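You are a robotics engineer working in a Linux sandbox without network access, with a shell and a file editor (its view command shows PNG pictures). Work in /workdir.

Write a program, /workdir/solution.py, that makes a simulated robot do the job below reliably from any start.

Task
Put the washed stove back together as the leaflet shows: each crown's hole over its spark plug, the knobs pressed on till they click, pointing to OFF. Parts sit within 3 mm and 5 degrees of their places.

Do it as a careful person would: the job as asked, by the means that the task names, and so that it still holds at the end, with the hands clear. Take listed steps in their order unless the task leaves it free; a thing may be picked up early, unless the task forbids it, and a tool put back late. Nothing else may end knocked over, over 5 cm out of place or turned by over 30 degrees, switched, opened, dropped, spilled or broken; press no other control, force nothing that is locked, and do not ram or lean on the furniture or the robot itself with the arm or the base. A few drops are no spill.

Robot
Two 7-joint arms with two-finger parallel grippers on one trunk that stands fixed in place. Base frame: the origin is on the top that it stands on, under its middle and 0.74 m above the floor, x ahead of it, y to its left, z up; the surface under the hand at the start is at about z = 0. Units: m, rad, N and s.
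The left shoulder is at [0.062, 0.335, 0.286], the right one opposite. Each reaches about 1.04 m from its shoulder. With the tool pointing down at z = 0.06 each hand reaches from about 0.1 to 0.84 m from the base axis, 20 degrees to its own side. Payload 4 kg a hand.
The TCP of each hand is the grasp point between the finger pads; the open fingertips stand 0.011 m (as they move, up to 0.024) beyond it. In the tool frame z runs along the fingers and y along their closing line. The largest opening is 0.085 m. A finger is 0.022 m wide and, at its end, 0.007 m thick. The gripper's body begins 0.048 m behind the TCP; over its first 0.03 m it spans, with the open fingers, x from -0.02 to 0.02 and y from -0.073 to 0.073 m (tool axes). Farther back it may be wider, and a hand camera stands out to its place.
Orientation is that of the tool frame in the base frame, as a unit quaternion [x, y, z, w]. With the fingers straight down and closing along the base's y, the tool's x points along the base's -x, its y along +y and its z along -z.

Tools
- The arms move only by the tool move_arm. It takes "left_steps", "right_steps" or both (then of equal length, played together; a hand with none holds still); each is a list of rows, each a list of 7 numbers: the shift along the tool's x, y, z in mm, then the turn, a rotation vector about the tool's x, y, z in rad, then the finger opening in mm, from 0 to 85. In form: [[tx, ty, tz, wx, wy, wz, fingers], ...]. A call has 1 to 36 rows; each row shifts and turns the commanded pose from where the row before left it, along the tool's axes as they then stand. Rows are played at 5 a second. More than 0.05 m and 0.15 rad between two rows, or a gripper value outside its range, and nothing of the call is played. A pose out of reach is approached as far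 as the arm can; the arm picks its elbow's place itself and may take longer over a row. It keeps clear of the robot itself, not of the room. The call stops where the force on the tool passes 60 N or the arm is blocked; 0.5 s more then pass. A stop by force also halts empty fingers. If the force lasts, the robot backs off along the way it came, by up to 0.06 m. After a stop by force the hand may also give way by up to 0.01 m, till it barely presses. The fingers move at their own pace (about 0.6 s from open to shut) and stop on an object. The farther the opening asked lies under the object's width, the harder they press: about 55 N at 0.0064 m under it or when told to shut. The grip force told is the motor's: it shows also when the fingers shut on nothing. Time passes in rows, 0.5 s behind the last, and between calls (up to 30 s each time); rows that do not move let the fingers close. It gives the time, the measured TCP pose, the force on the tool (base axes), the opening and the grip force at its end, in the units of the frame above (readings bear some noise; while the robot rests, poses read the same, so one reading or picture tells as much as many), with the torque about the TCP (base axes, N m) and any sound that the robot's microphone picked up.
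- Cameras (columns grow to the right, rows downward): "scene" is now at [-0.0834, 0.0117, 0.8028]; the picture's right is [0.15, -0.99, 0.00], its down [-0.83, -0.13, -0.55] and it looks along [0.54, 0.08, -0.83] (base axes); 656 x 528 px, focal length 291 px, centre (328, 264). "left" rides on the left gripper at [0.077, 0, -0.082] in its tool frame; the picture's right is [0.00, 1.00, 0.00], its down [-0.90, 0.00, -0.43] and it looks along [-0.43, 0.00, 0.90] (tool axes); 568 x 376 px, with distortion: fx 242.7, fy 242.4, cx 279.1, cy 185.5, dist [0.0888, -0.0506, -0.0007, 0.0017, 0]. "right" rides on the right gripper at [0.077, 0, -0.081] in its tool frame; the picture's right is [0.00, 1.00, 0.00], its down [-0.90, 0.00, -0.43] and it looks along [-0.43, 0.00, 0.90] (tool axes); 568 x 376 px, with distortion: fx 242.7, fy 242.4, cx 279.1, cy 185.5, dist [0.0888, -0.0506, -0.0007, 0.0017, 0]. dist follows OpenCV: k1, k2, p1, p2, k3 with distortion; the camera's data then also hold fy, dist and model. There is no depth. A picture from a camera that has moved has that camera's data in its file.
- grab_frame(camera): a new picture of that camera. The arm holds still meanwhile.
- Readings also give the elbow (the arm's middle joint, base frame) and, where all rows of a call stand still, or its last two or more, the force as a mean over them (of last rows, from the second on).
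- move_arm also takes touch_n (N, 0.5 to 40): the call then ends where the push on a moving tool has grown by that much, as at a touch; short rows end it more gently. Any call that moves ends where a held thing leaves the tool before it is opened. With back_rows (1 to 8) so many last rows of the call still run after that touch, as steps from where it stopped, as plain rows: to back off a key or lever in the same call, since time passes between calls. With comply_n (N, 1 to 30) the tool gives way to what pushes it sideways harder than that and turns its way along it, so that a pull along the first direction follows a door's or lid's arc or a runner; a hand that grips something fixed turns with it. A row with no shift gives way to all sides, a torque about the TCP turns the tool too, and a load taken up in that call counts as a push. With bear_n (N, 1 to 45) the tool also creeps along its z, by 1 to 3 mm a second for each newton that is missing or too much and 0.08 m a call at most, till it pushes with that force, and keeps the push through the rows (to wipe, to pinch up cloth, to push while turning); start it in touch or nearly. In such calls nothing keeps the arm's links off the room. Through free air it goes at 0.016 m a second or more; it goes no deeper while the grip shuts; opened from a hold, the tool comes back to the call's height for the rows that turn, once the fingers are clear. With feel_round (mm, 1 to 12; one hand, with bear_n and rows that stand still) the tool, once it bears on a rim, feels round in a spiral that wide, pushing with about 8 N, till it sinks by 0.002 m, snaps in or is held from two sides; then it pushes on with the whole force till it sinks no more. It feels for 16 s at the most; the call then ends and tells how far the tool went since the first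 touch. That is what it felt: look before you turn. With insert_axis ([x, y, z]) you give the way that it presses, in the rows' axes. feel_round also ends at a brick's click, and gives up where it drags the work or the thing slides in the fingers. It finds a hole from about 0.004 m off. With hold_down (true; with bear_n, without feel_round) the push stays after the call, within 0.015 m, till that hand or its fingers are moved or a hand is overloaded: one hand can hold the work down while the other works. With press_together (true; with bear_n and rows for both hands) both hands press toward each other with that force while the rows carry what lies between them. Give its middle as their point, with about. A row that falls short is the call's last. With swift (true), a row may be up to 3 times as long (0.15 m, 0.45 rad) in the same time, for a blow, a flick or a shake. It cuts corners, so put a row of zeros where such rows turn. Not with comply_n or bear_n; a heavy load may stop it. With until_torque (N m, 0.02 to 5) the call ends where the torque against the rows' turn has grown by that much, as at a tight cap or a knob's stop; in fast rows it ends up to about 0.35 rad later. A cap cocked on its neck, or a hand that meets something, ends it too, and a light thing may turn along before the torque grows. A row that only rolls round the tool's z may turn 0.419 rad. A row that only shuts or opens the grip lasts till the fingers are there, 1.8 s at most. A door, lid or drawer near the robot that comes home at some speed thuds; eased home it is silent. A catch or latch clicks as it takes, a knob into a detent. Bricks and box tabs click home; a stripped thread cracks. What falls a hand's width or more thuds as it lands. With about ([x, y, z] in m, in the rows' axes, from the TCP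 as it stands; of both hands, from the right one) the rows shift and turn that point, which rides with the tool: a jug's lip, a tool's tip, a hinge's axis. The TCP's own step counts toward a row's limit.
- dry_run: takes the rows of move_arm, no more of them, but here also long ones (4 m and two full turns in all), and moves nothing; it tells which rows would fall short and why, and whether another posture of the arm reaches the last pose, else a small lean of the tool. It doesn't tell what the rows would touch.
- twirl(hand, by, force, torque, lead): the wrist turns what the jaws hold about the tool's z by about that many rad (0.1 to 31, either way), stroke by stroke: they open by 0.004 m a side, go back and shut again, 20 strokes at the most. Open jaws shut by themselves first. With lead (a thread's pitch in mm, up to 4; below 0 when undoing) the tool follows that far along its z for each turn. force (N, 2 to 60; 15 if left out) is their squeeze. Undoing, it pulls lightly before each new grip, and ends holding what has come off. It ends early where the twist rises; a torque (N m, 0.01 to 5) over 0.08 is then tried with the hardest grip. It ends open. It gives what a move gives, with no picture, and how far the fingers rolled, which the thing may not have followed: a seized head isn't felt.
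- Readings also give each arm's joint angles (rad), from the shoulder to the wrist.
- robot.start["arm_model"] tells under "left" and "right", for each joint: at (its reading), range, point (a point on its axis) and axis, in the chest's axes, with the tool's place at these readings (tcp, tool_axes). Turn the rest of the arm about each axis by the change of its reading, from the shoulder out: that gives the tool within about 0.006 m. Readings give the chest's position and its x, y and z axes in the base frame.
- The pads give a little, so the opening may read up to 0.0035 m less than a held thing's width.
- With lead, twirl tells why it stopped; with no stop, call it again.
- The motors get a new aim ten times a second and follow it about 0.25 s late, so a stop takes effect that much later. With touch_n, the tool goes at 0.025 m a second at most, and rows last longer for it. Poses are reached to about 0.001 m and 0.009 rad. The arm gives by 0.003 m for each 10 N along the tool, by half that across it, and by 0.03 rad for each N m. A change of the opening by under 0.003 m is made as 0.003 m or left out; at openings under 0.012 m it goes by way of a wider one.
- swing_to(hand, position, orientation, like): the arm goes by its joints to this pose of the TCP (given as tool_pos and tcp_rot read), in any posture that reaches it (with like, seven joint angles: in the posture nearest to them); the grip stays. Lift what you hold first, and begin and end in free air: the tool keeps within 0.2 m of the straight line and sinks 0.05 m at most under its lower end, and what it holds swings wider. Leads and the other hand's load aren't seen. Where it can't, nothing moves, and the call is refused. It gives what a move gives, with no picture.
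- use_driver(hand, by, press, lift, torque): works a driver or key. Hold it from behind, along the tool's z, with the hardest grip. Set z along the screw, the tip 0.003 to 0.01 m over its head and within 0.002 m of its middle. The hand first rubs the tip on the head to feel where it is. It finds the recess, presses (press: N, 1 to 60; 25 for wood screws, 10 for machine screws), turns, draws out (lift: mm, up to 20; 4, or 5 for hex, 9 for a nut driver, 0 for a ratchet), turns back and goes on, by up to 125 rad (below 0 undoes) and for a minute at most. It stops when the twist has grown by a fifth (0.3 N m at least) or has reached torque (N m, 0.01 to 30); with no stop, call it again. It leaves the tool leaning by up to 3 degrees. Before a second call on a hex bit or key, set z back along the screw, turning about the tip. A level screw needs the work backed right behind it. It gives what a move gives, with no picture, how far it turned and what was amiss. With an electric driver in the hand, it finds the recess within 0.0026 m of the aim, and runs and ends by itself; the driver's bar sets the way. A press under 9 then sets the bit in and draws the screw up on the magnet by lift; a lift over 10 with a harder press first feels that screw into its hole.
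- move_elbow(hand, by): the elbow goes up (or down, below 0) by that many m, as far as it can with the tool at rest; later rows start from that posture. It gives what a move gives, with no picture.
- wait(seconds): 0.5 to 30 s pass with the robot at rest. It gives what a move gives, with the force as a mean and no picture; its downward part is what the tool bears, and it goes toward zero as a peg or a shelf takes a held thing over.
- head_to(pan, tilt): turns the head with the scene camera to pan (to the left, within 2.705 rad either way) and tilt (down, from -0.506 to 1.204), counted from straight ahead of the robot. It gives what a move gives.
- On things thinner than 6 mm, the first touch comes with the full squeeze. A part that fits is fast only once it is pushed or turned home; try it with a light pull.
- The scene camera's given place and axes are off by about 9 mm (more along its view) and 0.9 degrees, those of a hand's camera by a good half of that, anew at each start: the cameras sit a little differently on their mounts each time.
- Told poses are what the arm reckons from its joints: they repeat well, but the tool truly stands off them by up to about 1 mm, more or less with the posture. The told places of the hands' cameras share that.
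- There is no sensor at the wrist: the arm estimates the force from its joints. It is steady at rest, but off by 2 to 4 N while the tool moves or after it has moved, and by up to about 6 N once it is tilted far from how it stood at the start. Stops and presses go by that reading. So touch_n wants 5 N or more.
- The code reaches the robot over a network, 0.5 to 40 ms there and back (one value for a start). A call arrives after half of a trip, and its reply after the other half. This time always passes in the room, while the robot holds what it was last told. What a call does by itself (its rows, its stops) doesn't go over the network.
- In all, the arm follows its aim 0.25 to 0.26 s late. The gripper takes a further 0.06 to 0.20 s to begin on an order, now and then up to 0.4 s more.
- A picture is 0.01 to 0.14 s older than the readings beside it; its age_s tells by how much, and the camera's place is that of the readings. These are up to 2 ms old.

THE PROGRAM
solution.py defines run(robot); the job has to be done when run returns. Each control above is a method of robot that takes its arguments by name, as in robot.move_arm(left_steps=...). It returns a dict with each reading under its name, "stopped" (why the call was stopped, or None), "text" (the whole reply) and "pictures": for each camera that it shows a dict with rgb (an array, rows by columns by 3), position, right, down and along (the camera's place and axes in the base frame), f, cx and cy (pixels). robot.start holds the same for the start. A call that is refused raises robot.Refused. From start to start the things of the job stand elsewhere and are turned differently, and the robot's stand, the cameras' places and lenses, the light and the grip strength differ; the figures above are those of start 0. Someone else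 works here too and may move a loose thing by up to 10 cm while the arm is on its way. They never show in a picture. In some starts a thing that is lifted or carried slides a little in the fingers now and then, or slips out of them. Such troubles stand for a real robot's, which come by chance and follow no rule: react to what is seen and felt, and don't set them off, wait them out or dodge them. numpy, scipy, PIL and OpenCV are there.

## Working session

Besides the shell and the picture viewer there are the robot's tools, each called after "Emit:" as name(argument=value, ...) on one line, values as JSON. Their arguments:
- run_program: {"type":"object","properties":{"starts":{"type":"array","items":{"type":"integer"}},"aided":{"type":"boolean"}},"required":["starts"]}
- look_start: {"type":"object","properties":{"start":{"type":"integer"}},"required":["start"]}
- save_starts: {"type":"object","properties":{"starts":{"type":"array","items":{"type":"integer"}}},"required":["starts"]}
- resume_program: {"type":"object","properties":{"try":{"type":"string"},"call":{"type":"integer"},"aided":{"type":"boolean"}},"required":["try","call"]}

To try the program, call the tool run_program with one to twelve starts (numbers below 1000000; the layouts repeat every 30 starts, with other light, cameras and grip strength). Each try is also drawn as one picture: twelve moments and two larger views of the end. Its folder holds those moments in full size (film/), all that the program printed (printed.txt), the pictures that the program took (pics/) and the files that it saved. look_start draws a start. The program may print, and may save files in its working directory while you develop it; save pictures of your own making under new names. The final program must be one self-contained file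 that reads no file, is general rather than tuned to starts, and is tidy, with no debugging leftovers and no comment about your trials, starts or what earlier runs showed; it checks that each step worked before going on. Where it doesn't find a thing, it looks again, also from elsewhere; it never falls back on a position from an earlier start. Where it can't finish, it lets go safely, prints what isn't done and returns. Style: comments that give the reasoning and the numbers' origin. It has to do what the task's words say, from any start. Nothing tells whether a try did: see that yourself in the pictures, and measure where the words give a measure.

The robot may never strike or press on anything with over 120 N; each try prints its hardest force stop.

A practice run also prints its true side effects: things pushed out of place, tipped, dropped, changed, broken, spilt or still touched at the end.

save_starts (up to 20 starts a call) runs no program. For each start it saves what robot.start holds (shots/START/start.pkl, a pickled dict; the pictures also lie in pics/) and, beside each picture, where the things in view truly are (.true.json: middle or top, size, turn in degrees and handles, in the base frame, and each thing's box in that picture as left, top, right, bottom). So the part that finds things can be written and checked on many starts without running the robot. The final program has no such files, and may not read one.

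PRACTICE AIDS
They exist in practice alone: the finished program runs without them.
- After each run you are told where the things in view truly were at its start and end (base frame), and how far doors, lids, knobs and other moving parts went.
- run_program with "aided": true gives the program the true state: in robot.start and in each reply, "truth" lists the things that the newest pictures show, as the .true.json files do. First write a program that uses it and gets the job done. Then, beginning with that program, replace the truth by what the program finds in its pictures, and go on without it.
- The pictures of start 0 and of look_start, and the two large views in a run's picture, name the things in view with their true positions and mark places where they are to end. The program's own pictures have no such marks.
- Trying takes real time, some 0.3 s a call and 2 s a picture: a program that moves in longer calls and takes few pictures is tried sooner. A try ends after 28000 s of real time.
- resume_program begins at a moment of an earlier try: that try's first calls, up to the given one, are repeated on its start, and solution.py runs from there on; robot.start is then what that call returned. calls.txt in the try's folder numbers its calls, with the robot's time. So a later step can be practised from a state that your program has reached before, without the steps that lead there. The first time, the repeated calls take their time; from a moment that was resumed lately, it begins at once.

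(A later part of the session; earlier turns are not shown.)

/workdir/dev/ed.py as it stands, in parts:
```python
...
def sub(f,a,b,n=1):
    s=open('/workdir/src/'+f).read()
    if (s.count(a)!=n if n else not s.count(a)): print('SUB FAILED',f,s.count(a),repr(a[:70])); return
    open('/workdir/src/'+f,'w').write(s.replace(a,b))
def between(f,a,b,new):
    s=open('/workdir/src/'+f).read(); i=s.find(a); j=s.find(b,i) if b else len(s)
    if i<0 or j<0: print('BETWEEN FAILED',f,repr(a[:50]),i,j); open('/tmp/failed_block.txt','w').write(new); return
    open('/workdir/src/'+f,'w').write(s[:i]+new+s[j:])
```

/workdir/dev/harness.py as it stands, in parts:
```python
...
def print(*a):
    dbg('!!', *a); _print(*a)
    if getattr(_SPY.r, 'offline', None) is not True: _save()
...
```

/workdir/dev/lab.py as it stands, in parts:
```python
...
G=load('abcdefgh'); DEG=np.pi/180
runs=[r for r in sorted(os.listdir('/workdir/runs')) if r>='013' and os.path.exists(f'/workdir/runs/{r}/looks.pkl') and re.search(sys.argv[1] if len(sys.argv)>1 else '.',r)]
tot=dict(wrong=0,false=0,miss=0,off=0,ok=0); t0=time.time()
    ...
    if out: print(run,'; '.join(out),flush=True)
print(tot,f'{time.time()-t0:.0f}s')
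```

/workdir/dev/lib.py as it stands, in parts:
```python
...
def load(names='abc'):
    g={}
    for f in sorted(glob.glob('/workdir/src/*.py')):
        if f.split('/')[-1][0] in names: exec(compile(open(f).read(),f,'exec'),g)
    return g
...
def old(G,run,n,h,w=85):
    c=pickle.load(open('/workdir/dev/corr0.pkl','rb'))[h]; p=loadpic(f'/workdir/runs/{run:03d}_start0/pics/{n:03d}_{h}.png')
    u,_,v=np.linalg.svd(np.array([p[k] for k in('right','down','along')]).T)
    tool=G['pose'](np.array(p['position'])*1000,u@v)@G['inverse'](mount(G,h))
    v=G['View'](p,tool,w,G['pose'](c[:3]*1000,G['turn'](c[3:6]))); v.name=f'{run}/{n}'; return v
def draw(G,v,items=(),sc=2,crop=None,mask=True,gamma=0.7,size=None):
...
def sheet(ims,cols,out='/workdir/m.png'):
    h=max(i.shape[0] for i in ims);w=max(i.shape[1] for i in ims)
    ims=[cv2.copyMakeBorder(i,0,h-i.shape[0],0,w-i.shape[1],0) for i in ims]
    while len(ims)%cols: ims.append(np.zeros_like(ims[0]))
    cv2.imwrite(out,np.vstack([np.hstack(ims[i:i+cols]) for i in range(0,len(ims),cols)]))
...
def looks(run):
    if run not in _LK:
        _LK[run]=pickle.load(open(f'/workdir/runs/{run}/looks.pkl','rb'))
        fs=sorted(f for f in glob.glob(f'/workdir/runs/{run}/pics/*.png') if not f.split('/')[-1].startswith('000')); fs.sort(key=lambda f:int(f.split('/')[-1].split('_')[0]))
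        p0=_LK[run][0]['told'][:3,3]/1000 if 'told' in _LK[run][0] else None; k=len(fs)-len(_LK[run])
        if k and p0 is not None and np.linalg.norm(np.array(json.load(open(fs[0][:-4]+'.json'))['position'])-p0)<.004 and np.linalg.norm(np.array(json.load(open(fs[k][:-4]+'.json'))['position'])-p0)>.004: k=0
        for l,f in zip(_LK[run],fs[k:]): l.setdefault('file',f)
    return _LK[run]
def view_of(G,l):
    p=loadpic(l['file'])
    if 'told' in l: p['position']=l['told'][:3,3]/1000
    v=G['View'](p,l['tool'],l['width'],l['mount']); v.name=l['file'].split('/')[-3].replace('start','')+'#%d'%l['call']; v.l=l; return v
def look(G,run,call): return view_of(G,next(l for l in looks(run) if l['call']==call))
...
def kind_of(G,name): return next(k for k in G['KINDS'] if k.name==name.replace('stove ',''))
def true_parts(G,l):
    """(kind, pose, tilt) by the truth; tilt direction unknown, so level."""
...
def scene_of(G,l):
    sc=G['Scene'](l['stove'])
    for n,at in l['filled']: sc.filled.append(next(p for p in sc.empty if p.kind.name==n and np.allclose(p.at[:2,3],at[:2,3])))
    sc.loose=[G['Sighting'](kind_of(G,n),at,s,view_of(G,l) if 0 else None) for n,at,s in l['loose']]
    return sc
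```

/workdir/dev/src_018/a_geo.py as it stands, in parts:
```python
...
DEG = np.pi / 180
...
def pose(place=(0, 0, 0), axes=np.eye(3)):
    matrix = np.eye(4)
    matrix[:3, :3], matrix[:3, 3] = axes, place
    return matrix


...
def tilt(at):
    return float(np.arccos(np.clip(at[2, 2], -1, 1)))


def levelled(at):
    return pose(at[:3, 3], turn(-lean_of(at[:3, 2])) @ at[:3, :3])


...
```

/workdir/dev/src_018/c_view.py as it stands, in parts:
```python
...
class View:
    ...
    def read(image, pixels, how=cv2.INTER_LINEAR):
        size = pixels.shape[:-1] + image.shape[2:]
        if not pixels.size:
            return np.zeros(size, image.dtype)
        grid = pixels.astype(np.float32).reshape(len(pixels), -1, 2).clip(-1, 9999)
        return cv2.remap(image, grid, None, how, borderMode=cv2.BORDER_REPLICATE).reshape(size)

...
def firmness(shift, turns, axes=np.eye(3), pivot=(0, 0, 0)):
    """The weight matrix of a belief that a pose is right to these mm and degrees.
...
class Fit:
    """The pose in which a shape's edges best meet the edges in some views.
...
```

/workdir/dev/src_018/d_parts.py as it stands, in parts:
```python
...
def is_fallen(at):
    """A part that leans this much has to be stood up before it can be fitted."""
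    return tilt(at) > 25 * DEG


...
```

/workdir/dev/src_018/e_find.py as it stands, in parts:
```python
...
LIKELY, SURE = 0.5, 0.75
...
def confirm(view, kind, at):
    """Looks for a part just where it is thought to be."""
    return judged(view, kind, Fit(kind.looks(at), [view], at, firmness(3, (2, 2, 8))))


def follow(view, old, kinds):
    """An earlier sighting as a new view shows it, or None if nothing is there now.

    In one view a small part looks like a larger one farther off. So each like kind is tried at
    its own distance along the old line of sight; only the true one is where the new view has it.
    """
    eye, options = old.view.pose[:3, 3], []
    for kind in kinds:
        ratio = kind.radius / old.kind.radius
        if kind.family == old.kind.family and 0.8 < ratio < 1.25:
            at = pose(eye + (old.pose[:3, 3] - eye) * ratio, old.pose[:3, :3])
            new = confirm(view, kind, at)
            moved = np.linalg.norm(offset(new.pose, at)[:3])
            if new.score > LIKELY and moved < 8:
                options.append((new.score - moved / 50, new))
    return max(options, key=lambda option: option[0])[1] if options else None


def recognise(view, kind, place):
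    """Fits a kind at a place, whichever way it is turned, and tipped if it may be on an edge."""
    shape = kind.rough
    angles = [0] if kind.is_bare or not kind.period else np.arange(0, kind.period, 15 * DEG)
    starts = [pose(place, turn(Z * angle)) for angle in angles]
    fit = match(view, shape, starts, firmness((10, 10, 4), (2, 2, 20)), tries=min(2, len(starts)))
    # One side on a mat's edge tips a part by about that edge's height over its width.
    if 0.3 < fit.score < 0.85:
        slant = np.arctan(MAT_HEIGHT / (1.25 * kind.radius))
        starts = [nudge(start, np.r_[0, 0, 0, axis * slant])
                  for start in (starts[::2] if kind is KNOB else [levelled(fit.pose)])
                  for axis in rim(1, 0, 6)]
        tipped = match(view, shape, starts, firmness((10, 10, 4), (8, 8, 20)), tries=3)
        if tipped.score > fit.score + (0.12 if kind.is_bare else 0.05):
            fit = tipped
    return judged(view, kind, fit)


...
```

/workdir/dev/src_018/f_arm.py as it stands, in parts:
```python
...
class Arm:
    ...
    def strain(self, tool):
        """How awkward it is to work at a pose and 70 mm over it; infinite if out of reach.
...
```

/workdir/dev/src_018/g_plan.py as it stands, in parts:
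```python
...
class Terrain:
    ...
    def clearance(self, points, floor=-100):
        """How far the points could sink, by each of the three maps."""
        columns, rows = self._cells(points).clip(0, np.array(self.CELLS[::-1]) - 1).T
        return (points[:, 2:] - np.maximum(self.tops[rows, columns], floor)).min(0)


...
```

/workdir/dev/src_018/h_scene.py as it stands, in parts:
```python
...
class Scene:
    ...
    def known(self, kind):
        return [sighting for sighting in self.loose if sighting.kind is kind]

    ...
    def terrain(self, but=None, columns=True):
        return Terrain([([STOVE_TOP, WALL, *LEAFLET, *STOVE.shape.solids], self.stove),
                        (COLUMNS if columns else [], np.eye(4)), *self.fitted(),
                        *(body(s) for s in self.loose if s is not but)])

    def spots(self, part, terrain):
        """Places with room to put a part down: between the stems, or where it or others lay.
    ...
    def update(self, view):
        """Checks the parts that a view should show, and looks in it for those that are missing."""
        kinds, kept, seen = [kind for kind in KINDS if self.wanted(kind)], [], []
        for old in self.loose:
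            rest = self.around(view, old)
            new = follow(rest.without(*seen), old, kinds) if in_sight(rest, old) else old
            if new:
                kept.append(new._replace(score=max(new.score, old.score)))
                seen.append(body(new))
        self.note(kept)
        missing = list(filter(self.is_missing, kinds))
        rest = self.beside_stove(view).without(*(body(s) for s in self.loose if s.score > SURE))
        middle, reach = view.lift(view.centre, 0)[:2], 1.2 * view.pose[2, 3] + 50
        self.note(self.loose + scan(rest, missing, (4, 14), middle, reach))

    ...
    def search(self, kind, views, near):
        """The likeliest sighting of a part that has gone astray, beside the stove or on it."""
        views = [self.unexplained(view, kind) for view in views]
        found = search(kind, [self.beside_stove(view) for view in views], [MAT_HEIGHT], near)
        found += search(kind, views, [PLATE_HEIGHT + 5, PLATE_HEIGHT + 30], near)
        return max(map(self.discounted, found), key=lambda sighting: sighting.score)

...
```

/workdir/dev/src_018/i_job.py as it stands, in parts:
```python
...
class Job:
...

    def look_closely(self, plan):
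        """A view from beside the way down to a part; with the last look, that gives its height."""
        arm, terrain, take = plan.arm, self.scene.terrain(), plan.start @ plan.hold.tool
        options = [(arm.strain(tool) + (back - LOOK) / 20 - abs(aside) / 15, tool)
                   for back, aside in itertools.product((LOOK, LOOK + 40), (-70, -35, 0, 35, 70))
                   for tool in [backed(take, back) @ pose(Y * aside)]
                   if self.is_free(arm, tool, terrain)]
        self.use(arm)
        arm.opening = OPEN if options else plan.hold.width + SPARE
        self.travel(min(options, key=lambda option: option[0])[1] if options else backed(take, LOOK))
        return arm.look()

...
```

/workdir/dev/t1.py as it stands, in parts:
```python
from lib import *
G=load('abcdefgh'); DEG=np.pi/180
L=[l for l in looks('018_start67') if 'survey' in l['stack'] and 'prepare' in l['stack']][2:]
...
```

View /workdir/m.png

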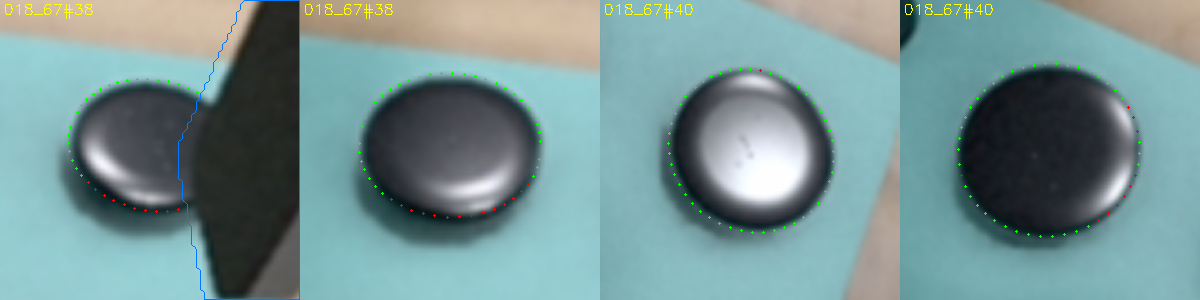

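```bash
cd /workdir/dev; cat > lab2.py <<'E'
"""lab2.py [regex]: replays all updates of each run up to its first search; counts wrong labels of what is in the middle of close looks."""
from lib import *
import re,os
G=load('abcdefgh'); DEG=np.pi/180
runs=[r for r in sorted(os.listdir('/workdir/runs')) if r>='013' and os.path.exists(f'/workdir/runs/{r}/looks.pkl') and re.search(sys.argv[1] if len(sys.argv)>1 else '.',r)]
tot=dict(wrong=0,false=0,miss=0,off=0,weak=0,ok=0); t0=time.time()
for run in runs:
    A=looks(run); sc=None; T=[]; out=[]
    def tally(tag,only=None):
        for s in sc.loose:
            if only is not None and G['apart'](s.pose,only)>25: continue
            k,at,t=min(T,key=lambda x:G['apart'](x[1],s.pose)); d=G['apart'](at,s.pose); dz=s.pose[2,3]-at[2,3]; ti=G['tilt'](s.pose)/DEG
            w='false' if d>25 else 'wrong' if k is not s.kind else 'off' if abs(dz)>8 or abs(ti-t)>9 else 'weak' if s.score<.75 else 'ok'
            tot[w]+=1
            if w!='ok': out.append(f'{tag}{w}:{s.kind.name}({k.name if w=="wrong" else ""}) s{s.score:.2f} dz{dz:.0f} t{ti:.0f}/{t:.0f}')
        for k,at,t in T:
            if (only is None or at is only) and not any(G['apart'](at,s.pose)<25 for s in sc.loose): tot['miss']+=1; out.append(f'{tag}miss:{k.name} t{t:.0f}')
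    first=True
    for i,l in enumerate(A):
        if 'seek' in l['stack'] or not l['truth']: break
        if not ('survey' in l['stack'] or 'look_closely' in l['stack']): continue
        if 'look_closely' in l['stack'] and first: tally('S '); first=False
        old=sc.loose if sc else []; sc=scene_of(G,l)
        sc.loose=[s for s in old if 'prepare' in l['stack'] or any(G['apart'](s.pose,o.pose)<25 for o in sc.loose)]
        sc.update(view_of(G,l)); now=true_parts(G,l)
        T=now+[x for x in T if not any(x[0] is k and (k.name!='knob' or G['apart'](at,x[1])<10) for k,at,_ in now)]
        if 'look_closely' in l['stack']:
            tip=G['carry'](l['tool'],(0,0,100)); c=[x for x in now if x[0].name==l['kind']]
            if c:
                c=min(c,key=lambda x:np.hypot(*(x[1][:2,3]-tip[:2])))
                if c[1][2,3]<50: tally(f'#{l["call"]} ',c[1])
    if out: print(run[1:].replace('start',''),'; '.join(out),flush=True)
print(tot,f'{time.time()-t0:.0f}s')
E
export OMP_NUM_THREADS=1; (timeout 570 python3 lab2.py '01[345]_' > /tmp/a1.txt 2>&1 &  timeout 570 python3 lab2.py '01[678]_' > /tmp/a2.txt 2>&1; wait); cut -c1-330 /tmp/a1.txt /tmp/a2.txt
```

```text
14_3 S off:knob() s0.86 dz3 t14/0
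15_32 S off:centre cap() s0.93 dz-4 t13/0; S weak:knob() s0.69 dz-2 t13/22; #93 off:centre cap() s0.93 dz-5 t12/0
15_50 S off:small crown() s0.81 dz3 t12/0; #51 off:small crown() s0.81 dz2 t9/0
15_52 #220 weak:knob() s0.69 dz2 t19/20
15_58 S weak:large trivet() s0.66 dz-1 t1/0
{'wrong': 0, 'false': 0, 'miss': 0, 'off': 5, 'weak': 3, 'ok': 291} 108s
16_61 S off:knob() s0.83 dz4 t18/0
16_63 S off:centre cap() s0.92 dz1 t10/0; S off:knob() s0.84 dz3 t13/0
16_66 S off:small cap() s0.90 dz5 t16/0
16_72 S off:small cap() s0.91 dz5 t17/0
17_31 S off:medium cap() s0.84 dz6 t14/0
17_37 S weak:small cap() s0.75 dz-1 t0/0
18_67 S wrong:medium cap(small cap) s0.93 dz-13 t11/0; S off:knob() s0.77 dz9 t30/22; S wrong:small cap(medium cap) s0.68 dz5 t13/0
18_79 S off:medium cap() s0.86 dz6 t13/0; S off:knob() s0.83 dz-6 t11/0
{'wrong': 2, 'false': 0, 'miss': 0, 'off': 9, 'weak': 1, 'ok': 202} 84s
```

```bash
cd /workdir/dev; cat > e1.py <<'E'
from ed import *
between('e_find.py','def follow(view, old, kinds):','def recognise(','''def follow(view, old, kinds):
    """An earlier sighting as a new view shows it, or None if nothing is there now.

    In one view a small part looks like a larger one farther off, and a highlight can pass for a
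    lean. So each like kind is tried along the old line of sight, and has to fit both views.
    """
    eye, options = old.view.pose[:3, 3], []
    attitudes = [old.pose] + [levelled(old.pose)] * (not is_fallen(old.pose))
    for kind, at in itertools.product(kinds, attitudes):
        ratio = kind.radius / old.kind.radius
        if kind.family == old.kind.family and 0.8 < ratio < 1.25:
            for share in {1, ratio}:
                start = pose(eye + (at[:3, 3] - eye) * share, at[:3, :3])
                both = Fit(kind.looks(at), [view, old.view], start, firmness(8, (2, 2, 8)))
                new = confirm(view, kind, both.pose)
                if new.score > LIKELY:
                    options.append((both.score + new.score - kind.is_flat * tilt(at) / 2, new))
    return max(options, key=lambda option: option[0])[1] if options else None


''')
sub('h_scene.py','kept.append(new._replace(score=max(new.score, old.score)))','kept.append(new._replace(score=max(new.score, (new.score + old.score) / 2)))')
E
cat ed.py; python3 e1.py; grep -n "^def recognise" ../src/e_find.py; export OMP_NUM_THREADS=1; (timeout 570 python3 lab2.py '01[345]_' > /tmp/a1.txt 2>&1 &  timeout 570 python3 lab2.py '01[678]_' > /tmp/a2.txt 2>&1; wait); cut -c1-330 /tmp/a1.txt /tmp/a2.txt
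```

```text
def _rw(f,fn):
    s=open('/workdir/src/'+f).read(); open('/workdir/src/'+f,'w').write(fn(s) or s)
def sub(f,a,b,n=1):
    s=open('/workdir/src/'+f).read()
    if (s.count(a)!=n if n else not s.count(a)): print('SUB FAILED',f,s.count(a),repr(a[:70])); return
    open('/workdir/src/'+f,'w').write(s.replace(a,b))
def between(f,a,b,new):
    s=open('/workdir/src/'+f).read(); i=s.find(a); j=s.find(b,i) if b else len(s)
    if i<0 or j<0: print('BETWEEN FAILED',f,repr(a[:50]),i,j); open('/tmp/failed_block.txt','w').write(new); return
    open('/workdir/src/'+f,'w').write(s[:i]+new+s[j:])
122:def recognise(view, kind, place):
15_32 S weak:knob() s0.69 dz-2 t13/22
15_40 #52 weak:small crown() s0.74 dz1 t0/0
15_50 S off:small crown() s0.81 dz3 t12/0; S off:knob() s0.79 dz4 t12/0
15_52 #54 weak:small crown() s0.70 dz0 t1/0
15_58 S weak:large trivet() s0.66 dz-1 t1/0
{'wrong': 0, 'false': 0, 'miss': 0, 'off': 2, 'weak': 4, 'ok': 293} 121s
16_76 S off:knob() s0.76 dz-3 t3/17
17_37 S weak:small cap() s0.75 dz-1 t0/0
{'wrong': 0, 'false': 0, 'miss': 0, 'off': 1, 'weak': 1, 'ok': 212} 92s
```

```bash
cd /workdir; awk '/===== medium trivet/{f=1} f' runs/018_start64/log.txt | grep -v '^#.*\(move\|pic\|dry\)' | grep -v 'LOOSE\|STOVE\|MEASURE\|INSEAT\|PROBE' | head -64 | cut -c1-250
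```

```text
===== medium trivet t525.8
  PLAN medium trivet 247 c0.3 right pitch 0 w6.9 roll -48->7 goal [417.8 -53.6 65.2 h134.5 t0.0] 
  PLAN medium trivet 238 c0.3 right pitch 0 w6.9 roll -48->7 goal [417.8 -53.6 65.2 h134.5 t0.0] 
!! medium trivet: it slipped out of the fingers
===== medium trivet t540.5
  SEEK medium trivet [ 524.9 -230.3    0. ] -> [('[516.7 -253.9 12.0 h63.1 t5.1]', np.float64(0.89), 'ERR [-0.5 -0.2 -1.1] dh 0.1 tilt 5.1/5')] TRUE [ 516. -256.   42.] h-27.0 t5
  PLAN medium trivet 167 c0.5 right pitch 0 w6.9 roll 61->7 goal [417.8 -53.6 65.2 h44.5 t0.0] 
  PLAN medium trivet 142 c0.5 right pitch 0 w6.9 roll 61->7 goal [417.8 -53.6 65.2 h44.5 t0.0] 
  INHAND medium trivet (-0.6 -0.8 0.3 | -0.1 -1.6 -1.0) s0.11 n194 ERR [-11.6   6.8 -16.2] dh 8.3 tilt 1.4/32
!! medium trivet: it doesn't go into its place
  SEEK medium trivet [ 544.  -343.1    0. ] -> [] TRUE [ 562. -348.   64.] h-96.0 t31
  SEEK medium trivet [ 544.  -343.1    0. ] -> [] TRUE [ 562. -348.   64.] h-96.0 t31
  SEEK medium trivet [ 524.9 -230.3    0. ] -> [('[572.4 -337.8 37.8 h84.9 t30.7]', np.float64(0.75), 'ERR [ 0.7 -1.  -1.2] dh 0.9 tilt 30.7/31')] TRUE [ 562. -348.   64.] h-96.0 t31
===== AUDIT t715.9
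  SEATED True centre cap ERR [-0.7  0.7 -0.4] dh 0.0 tilt 0.0/0
  SEATED True ring ERR [ 0.3  1.7 -0.1] dh -0.0 tilt 0.0/0
  SEATED True small cap ERR [-0.8  0.7 -1.2] dh 0.0 tilt 0.0/0
  SEATED False medium cap ERR [ 4.2 -0.3 -2.8] dh -0.0 tilt 0.0/9
!! medium cap: it has been shifted
===== medium cap t738.9
  SEEK medium cap [413.8 -53.4  94.5] -> [('[413.6 -52.8 96.9 h-2.1 t16.3]', np.float64(0.78), 'ERR [0.1 1.  0. ] dh 0.0 tilt 16.3/9')] TRUE [413. -53. 100.] h-83.0 t9
  PLAN medium cap 415 c1.0 right pitch 0 w60 roll 23->6 goal [417.8 -53.5 94.3 h44.5 t0.0] 
  PLAN medium cap 211 c0.9 right pitch 0 w60 roll 3->6 goal [417.8 -53.5 94.3 h44.5 t0.0] 
  INHAND medium cap (-0.5 0.2 0.2 | 0.3 -0.2 0.0) s0.94 n38 ERR [ 0.2 -0.8 -0.2] dh 0.0 tilt 0.4/1
!! medium cap: it has no recess underneath, so it must be upside down
  SEEK medium trivet [ 544.  -343.1    0. ] -> [] TRUE [ 562. -348.   64.] h-96.0 t31
  SEEK medium trivet [ 544.  -343.1    0. ] -> [] TRUE [ 562. -348.   64.] h-96.0 t31
  SEEK medium trivet [ 544.  -343.1    0. ] -> [] TRUE [ 562. -348.   64.] h-96.0 t31
  SEEK medium trivet [ 524.9 -230.3    0. ] -> [] TRUE [ 562. -348.   64.] h-96.0 t31
  SEEK medium trivet [423.8 687.4   0.2] -> [] TRUE [ 562. -348.   64.] h-96.0 t31
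  SEEK medium trivet [502.  466.8   0.3] -> [] TRUE [ 562. -348.   64.] h-96.0 t31
  SEEK medium trivet [322.  468.2   0.2] -> [] TRUE [ 562. -348.   64.] h-96.0 t31
  SEEK medium trivet [ 394.  -532.4    0.4] -> [] TRUE [ 562. -348.   64.] h-96.0 t31
  SEEK medium trivet [ 495.9 -303.2    0.4] -> [] TRUE [ 562. -348.   64.] h-96.0 t31
  SEEK medium trivet [ 315.9 -301.8    0.3] -> [] TRUE [ 562. -348.   64.] h-96.0 t31
  SEEK medium trivet [188.8  69.3   0.2] -> [] TRUE [ 562. -348.   64.] h-96.0 t31
  SEEK medium trivet [ 176.9 -238.6    0. ] -> [] TRUE [ 562. -348.   64.] h-96.0 t31
  SEEK medium trivet [ 184.9 -421.     0. ] -> [] TRUE [ 562. -348.   64.] h-96.0 t31
  SEEK medium trivet [  10.7 -476.     0. ] -> [] TRUE [ 562. -348.   64.] h-96.0 t31
  SEEK medium trivet [176.9 238.6   0. ] -> [] TRUE [ 562. -348.   64.] h-96.0 t31
  SEEK medium trivet [184.9 421.    0. ] -> [] TRUE [ 562. -348.   64.] h-96.0 t31
  SEEK medium trivet [ 10.7 476.    0. ] -> [] TRUE [ 562. -348.   64.] h-96.0 t31
!! medium cap: it isn't to be seen
  SEEK medium trivet [ 544.  -343.1    0. ] -> [] TRUE [ 562. -348.   64.] h-96.0 t31
  SEEK medium trivet [ 544.  -343.1    0. ] -> [] TRUE [ 562. -348.   64.] h-96.0 t31
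  SEEK medium trivet [ 544.  -343.1    0. ] -> [] TRUE [ 562. -348.   64.] h-96.0 t31
  SEEK medium trivet [ 544.  -343.1    0. ] -> [] TRUE [ 562. -348.   64.] h-96.0 t31
  SEEK medium trivet [423.8 687.4   0.2] -> [] TRUE [ 562. -348.   64.] h-96.0 t31
  SEEK medium trivet [502.  466.8   0.3] -> [] TRUE [ 562. -348.   64.] h-96.0 t31
  SEEK medium trivet [322.  468.2   0.2] -> [] TRUE [ 562. -348.   64.] h-96.0 t31
  SEEK medium trivet [ 394.  -532.4    0.4] -> [] TRUE [ 562. -348.   64.] h-96.0 t31
  SEEK medium trivet [ 495.9 -303.2    0.4] -> [] TRUE [ 562. -348.   64.] h-96.0 t31
  SEEK medium trivet [ 315.9 -301.8    0.3] -> [] TRUE [ 562. -348.   64.] h-96.0 t31
  SEEK medium trivet [188.8  69.3   0.2] -> [] TRUE [ 562. -348.   64.] h-96.0 t31
  SEEK medium trivet [ 176.9 -238.6    0. ] -> [] TRUE [ 562. -348.   64.] h-96.0 t31
  SEEK medium trivet [ 184.9 -421.     0. ] -> [] TRUE [ 562. -348.   64.] h-96.0 t31
  SEEK medium trivet [  10.7 -476.     0. ] -> [] TRUE [ 562. -348.   64.] h-96.0 t31
  SEEK medium trivet [176.9 238.6   0. ] -> [] TRUE [ 562. -348.   64.] h-96.0 t31
  SEEK medium trivet [184.9 421.    0. ] -> [] TRUE [ 562. -348.   64.] h-96.0 t31
  SEEK medium trivet [ 10.7 476.    0. ] -> [] TRUE [ 562. -348.   64.] h-96.0 t31
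!! medium cap: it isn't to be seen
  SEEK medium trivet [ 544.  -343.1    0. ] -> [] TRUE [ 562. -348.   64.] h-96.0 t31
  SEEK medium trivet [ 544.  -343.1    0. ] -> [] TRUE [ 562. -348.   64.] h-96.0 t31
  SEEK medium trivet [ 544.  -343.1    0. ] -> [] TRUE [ 562. -348.   64.] h-96.0 t31
```

```bash
cd /workdir; grep -n 'INHAND medium trivet' runs/018_start64/log.txt | head -2; awk '/===== medium trivet t540/,/===== AUDIT t715/' runs/018_start64/log.txt | grep 'pic\|LOOSE\|SEEK\|MEASURE' | cut -c1-250 | head -24; cd dev; cat > t2.py <<'E'
from lib import *
G=load('abcdefgh'); run=sys.argv[1]; ims=[]
for c in sys.argv[2:]:
    v=look(G,run,int(c)); ims.append(draw(G,v,sc=1,gamma=.6))
sheet(ims,3)
E
```

```text
547:  INHAND medium trivet (-0.6 -0.8 0.3 | -0.1 -1.6 -1.0) s0.11 n194 ERR [-11.6   6.8 -16.2] dh 8.3 tilt 1.4/32
#305 pic right
  LOOSE *knob [327, -379, 7] 0.98; knob [145, 378, -3] 0.94; knob [395, -398, 7] 0.92 t25; large trivet [548, 520, 5] 0.87; *medium trivet [516, -254, 12] 0.81; *small trivet [535, -214, 6] 0.70
#307 pic right
  LOOSE knob [327, -379, 7] 0.98; knob [145, 378, -3] 0.94; knob [395, -398, 7] 0.92 t25; large trivet [548, 520, 5] 0.87; *medium trivet [517, -253, 12] 0.76; *small trivet [535, -214, 7] 0.74
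  SEEK medium trivet [ 524.9 -230.3    0. ] -> [('[516.7 -253.9 12.0 h63.1 t5.1]', np.float64(0.89), 'ERR [-0.5 -0.2 -1.1] dh 0.1 tilt 5.1/5')] TRUE [ 516. -256.   42.] h-27.0 t5
#309 pic right
  LOOSE *knob [327, -379, 8] 0.98; knob [145, 378, -3] 0.94; *knob [395, -398, 6] 0.92 t25; *medium trivet [517, -254, 12] 0.89; large trivet [548, 520, 5] 0.87; small trivet [535, -214, 7] 0.74
  MEASURE medium trivet 1 [517.1 -254.2 12.0 h63.0 t5.0] s0.78 n259 ERR [-0.1 -0.5 -1.1] dh -0.0 tilt 5.0/5 from (-0.0 -0.0 -0.0 | -0.0 0.0 -0.0)
#312 pic right
  MEASURE medium trivet 2 [517.2 -254.3 12.1 h63.0 t5.1] s0.78 n506 ERR [ 0.  -0.6 -1. ] dh 0.0 tilt 5.1/5 from (0.1 -0.1 0.1 | 0.1 -0.1 0.1)
#317 pic right
#325 pic right
  LOOSE knob [327, -379, 8] 0.98; knob [145, 378, -3] 0.94; knob [395, -398, 6] 0.92 t25; large trivet [548, 520, 5] 0.87
#327 pic right
  LOOSE knob [327, -379, 8] 0.98; knob [145, 378, -3] 0.94; *knob [395, -397, 7] 0.92 t26; large trivet [548, 520, 5] 0.87
#329 pic right
  LOOSE knob [327, -379, 8] 0.98; knob [145, 378, -3] 0.94; *knob [395, -397, 7] 0.92 t26; large trivet [548, 520, 5] 0.87
  SEEK medium trivet [ 544.  -343.1    0. ] -> [] TRUE [ 562. -348.   64.] h-96.0 t31
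#332 pic left
  LOOSE knob [327, -379, 8] 0.98; *knob [152, 378, 0] 0.94; knob [395, -397, 7] 0.92 t26; large trivet [548, 520, 5] 0.87
#334 pic left
  LOOSE knob [327, -379, 8] 0.98; *knob [151, 378, 0] 0.94; knob [395, -397, 7] 0.92 t26; large trivet [548, 520, 5] 0.87
#336 pic left
  LOOSE knob [327, -379, 8] 0.98; *knob [151, 379, -1] 0.94; knob [395, -397, 7] 0.92 t26; large trivet [548, 520, 5] 0.87
```

```bash
cd /workdir/dev; python3 t2.py 018_start64 312 317 325 && cp ../m.png ../m2.png; python3 - <<'E'
import subprocess,re
log=open('/workdir/runs/018_start79/log.txt').read()
i=log.find('===== small crown t212'); print(re.findall(r'#(\d+) pic',log[i:])[:12])
for l in log[i:].split('\n')[:40]:
    if 'LOOSE' in l: last=l
print(last[:500])
E
```

```text
['107', '110', '118', '120', '122', '124', '126', '128', '130', '132', '134', '136']
  LOOSE *small cap [226, -139, 15] 0.99; centre cap [466, 429, 15] 0.97; knob [190, 434, 5] 0.96; knob [395, -334, 5] 0.96; *small trivet [436, -151, 5] 0.95; ring [230, 577, 15] 0.95; large trivet [409, 617, 7] 0.93; medium trivet [490, -304, 4] 0.92 t6; large crown [287, 448, 11] 0.90; *small crown [382, -122, 15] 0.87 t27; medium cap [230, -227, 20] 0.86 t9; knob [233, -345, 4] 0.83 t11
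```

View /workdir/m2.png

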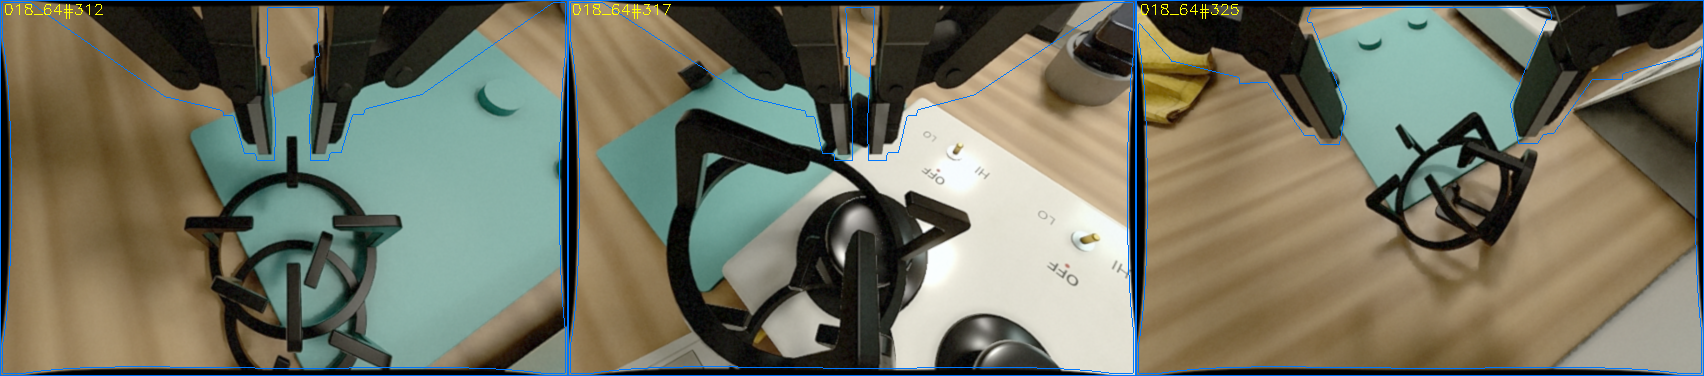

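```bash
cd /workdir/dev; python3 t2.py 018_start79 107 110 122; cat > t3.py <<'E'
from lib import *
G=load('abcdefghi'); globals().update({k:G[k] for k in 'tilt DEG Sighting pose'.split()})
run,call,name=sys.argv[1],int(sys.argv[2]),sys.argv[3]
class R:
    def __init__(s,run): s.start=pickle.load(open(f'/workdir/runs/{run}/rec.pkl','rb'))[0][2]
l=next(l for l in looks(run) if l['call']==call); sc=scene_of(G,l); job=G['Job'](R(run)); job.scene=sc; k=kind_of(G,name)
part=sc.known(k)[0]; at=part.pose; print(at.round(2),[(s.kind.name,s.pose[:3,3].round().tolist()) for s in sc.loose])
ter=sc.terrain(but=part); H=list(G['holds'](k,at,True)); print('holds',len(H),'takes',len(G['takes'](job.arms,k,at,ter,True)),'spots',sc.spots(part,ter))
rows=[]
for h in H:
    tool=at@h.tool; pads,rest=G['hand_cloud'](round(h.width+G['SPARE'])); shut=G['hand_cloud'](round(h.width-3))[0]
    rows.append((min(a.strain(tool) for a in job.arms),ter.clearance(G['carry'](tool,rest),17)[0],ter.clearance(G['carry'](tool,pads))[0]+2.5,ter.clearance(G['carry'](tool,shut))[0]+2.5,h.width,h.pitch/DEG,h.cost))
rows=np.array(rows); rows=rows[np.isfinite(rows[:,0])]; print(rows[np.argsort(-rows[:,1:4].min(1))][:6].round(1))
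E
python3 t3.py 018_start79 118 'small crown'
```

```text
Traceback (most recent call last):
  File "/workdir/dev/t3.py", line 7, in <module>
    part=sc.known(k)[0]; at=part.pose; print(at.round(2),[(s.kind.name,s.pose[:3,3].round().tolist()) for s in sc.loose])
         ~~~~~~~~~~~^^^
IndexError: list index out of range
```

View /workdir/m.png

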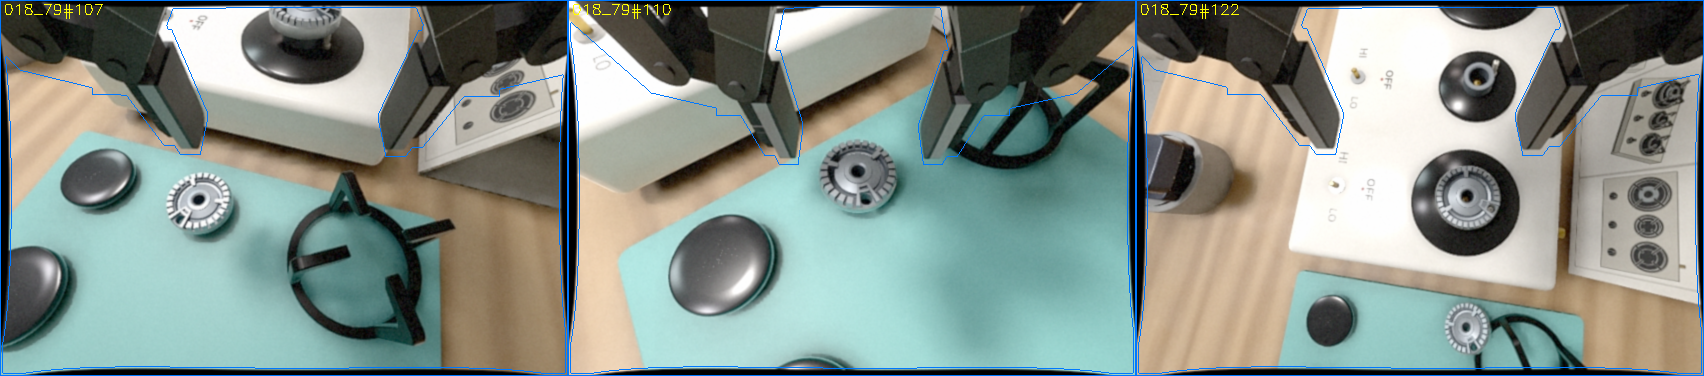

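```bash
cd /workdir/dev; python3 t3.py 018_start79 122 'small crown'; grep -n 'no grip' ../runs/018_start*/log.txt | cut -d: -f1,3- | sort | uniq -c; awk '/===== small cap/{f=1} f' ../runs/018_start83/log.txt | grep -E '!!|SEEK|=====|SEATED F' | sed -n 8,40p | cut -c1-220
```

```text
[[ 8.7000e-01  7.0000e-02 -4.9000e-01  3.8304e+02]
 [ 1.9000e-01  8.6000e-01  4.7000e-01 -1.2799e+02]
 [ 4.5000e-01 -5.0000e-01  7.4000e-01  1.2650e+01]
 [ 0.0000e+00  0.0000e+00  0.0000e+00  1.0000e+00]] [('small cap', [226.0, -140.0, 15.0]), ('centre cap', [466.0, 429.0, 15.0]), ('knob', [190.0, 434.0, 5.0]), ('knob', [395.0, -334.0, 5.0]), ('small trivet', [437.0, -151.0, 5.0]), ('ring', [230.0, 577.0, 15.0]), ('large trivet', [409.0, 617.0, 7.0]), ('medium trivet', [490.0, -304.0, 4.0]), ('large crown', [287.0, 448.0, 11.0]), ('medium cap', [230.0, -227.0, 20.0]), ('knob', [233.0, -345.0, 4.0]), ('small crown', [383.0, -128.0, 13.0])]
holds 164 takes 0 spots [array([235.8503784 , 192.08323974,  64.84306596]), array([236.61321762,  66.08554914,  64.8366457 ])]
[[  0.   -2.1 121.5 118.7  47.2  40.    0.3]
 [  1.3  -2.1 121.5 118.7  47.2  40.    0.3]
 [  0.   -3.7 121.  118.2  47.2  48.    0.3]
 [  1.4  -3.7 121.  118.2  47.2  48.    0.3]
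 [  0.  -10.2 120.2   9.7  47.2  32.    0.4]
 [  1.1 -10.2 120.2   9.7  47.2  32.    0.4]]
      1 ../runs/018_start64/log.txt:!! knob: no grip reaches it
      1 ../runs/018_start67/log.txt:!! centre cap: no grip reaches it
      1 ../runs/018_start67/log.txt:!! knob: no grip reaches it
      3 ../runs/018_start79/log.txt:!! centre cap: no grip reaches it
      1 ../runs/018_start79/log.txt:!! medium crown: no grip reaches it
      5 ../runs/018_start79/log.txt:!! small crown: no grip reaches it
      2 ../runs/018_start83/log.txt:!! small cap: no grip reaches it
!! medium trivet: it slipped out of the fingers
===== medium trivet t743.2
  SEEK medium trivet [ 504.8 -201.8    0. ] -> [('[508.2 -242.9 37.7 h34.7 t30.9]', np.float64(0.93), 'ERR [-1.2 -0.6 -1.4] dh 4.7 tilt 30.9/31')] TRUE [ 517. -255.   64.] h120.0 t31
===== medium trivet t783.6
!! medium trivet: it slipped out of the fingers
===== medium trivet t805.5
  SEEK medium trivet [340.8 383.4   0. ] -> [('[321.3 382.5 7.0 h0.3 t0.2]', np.float64(0.92), 'ERR [-0.6  0.5 -1. ] dh 0.3 tilt 0.2/0')] TRUE [322. 382.  37.] h-90.0 t0
===== small trivet t846.5
!! small trivet: it slipped out of the fingers
  SEEK small trivet [399.6  81.3  98. ] -> [('[499.0 82.8 123.5 h53.2 t94.8]', np.float64(0.91), 'ERR [67.9 72.8  2.1] dh -3.8 tilt 94.8/40')] TRUE [460.  12. 119.] h-33.0 t40
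===== AUDIT t878.8
  SEATED False small cap ERR [-32.   21.2  -3.2] dh -0.0 tilt 0.0/100
!! small cap: it has been shifted
===== small trivet t903.5
!! small trivet: it isn't where it was
===== small cap t907.8
  SEEK small cap [400.5  82.1  91.9] -> [] TRUE [434.  60.  98.] h-153.0 t100
  SEEK small cap [400.5  82.1  91.9] -> [] TRUE [434.  60.  98.] h-153.0 t100
  SEEK small cap [ 313.  -133.9    0. ] -> [] TRUE [434.  60.  98.] h-153.0 t100
  SEEK small cap [359.1 700.   -0.4] -> [] TRUE [434.  60.  98.] h-153.0 t100
  SEEK small cap [453.9 485.9  -0.2] -> [] TRUE [434.  60.  98.] h-153.0 t100
  SEEK small cap [274.3 473.7  -0.1] -> [] TRUE [434.  60.  98.] h-153.0 t100
  SEEK small cap [ 422.2 -518.5    1.1] -> [] TRUE [434.  60.  98.] h-153.0 t100
  SEEK small cap [ 506.3 -282.3    0.8] -> [] TRUE [434.  60.  98.] h-153.0 t100
  SEEK small cap [ 326.7 -294.5    0.9] -> [] TRUE [434.  60.  98.] h-153.0 t100
  SEEK small cap [171.8  65.8   0.4] -> [] TRUE [434.  60.  98.] h-153.0 t100
  SEEK small cap [ 176.9 -238.6    0. ] -> [] TRUE [434.  60.  98.] h-153.0 t100
  SEEK small cap [ 184.9 -421.     0. ] -> [] TRUE [434.  60.  98.] h-153.0 t100
  SEEK small cap [  10.7 -476.     0. ] -> [] TRUE [434.  60.  98.] h-153.0 t100
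  SEEK small cap [176.9 238.6   0. ] -> [] TRUE [434.  60.  98.] h-153.0 t100
  SEEK small cap [184.9 421.    0. ] -> [] TRUE [434.  60.  98.] h-153.0 t100
  SEEK small cap [ 10.7 476.    0. ] -> [] TRUE [434.  60.  98.] h-153.0 t100
!! small cap: it isn't to be seen
```

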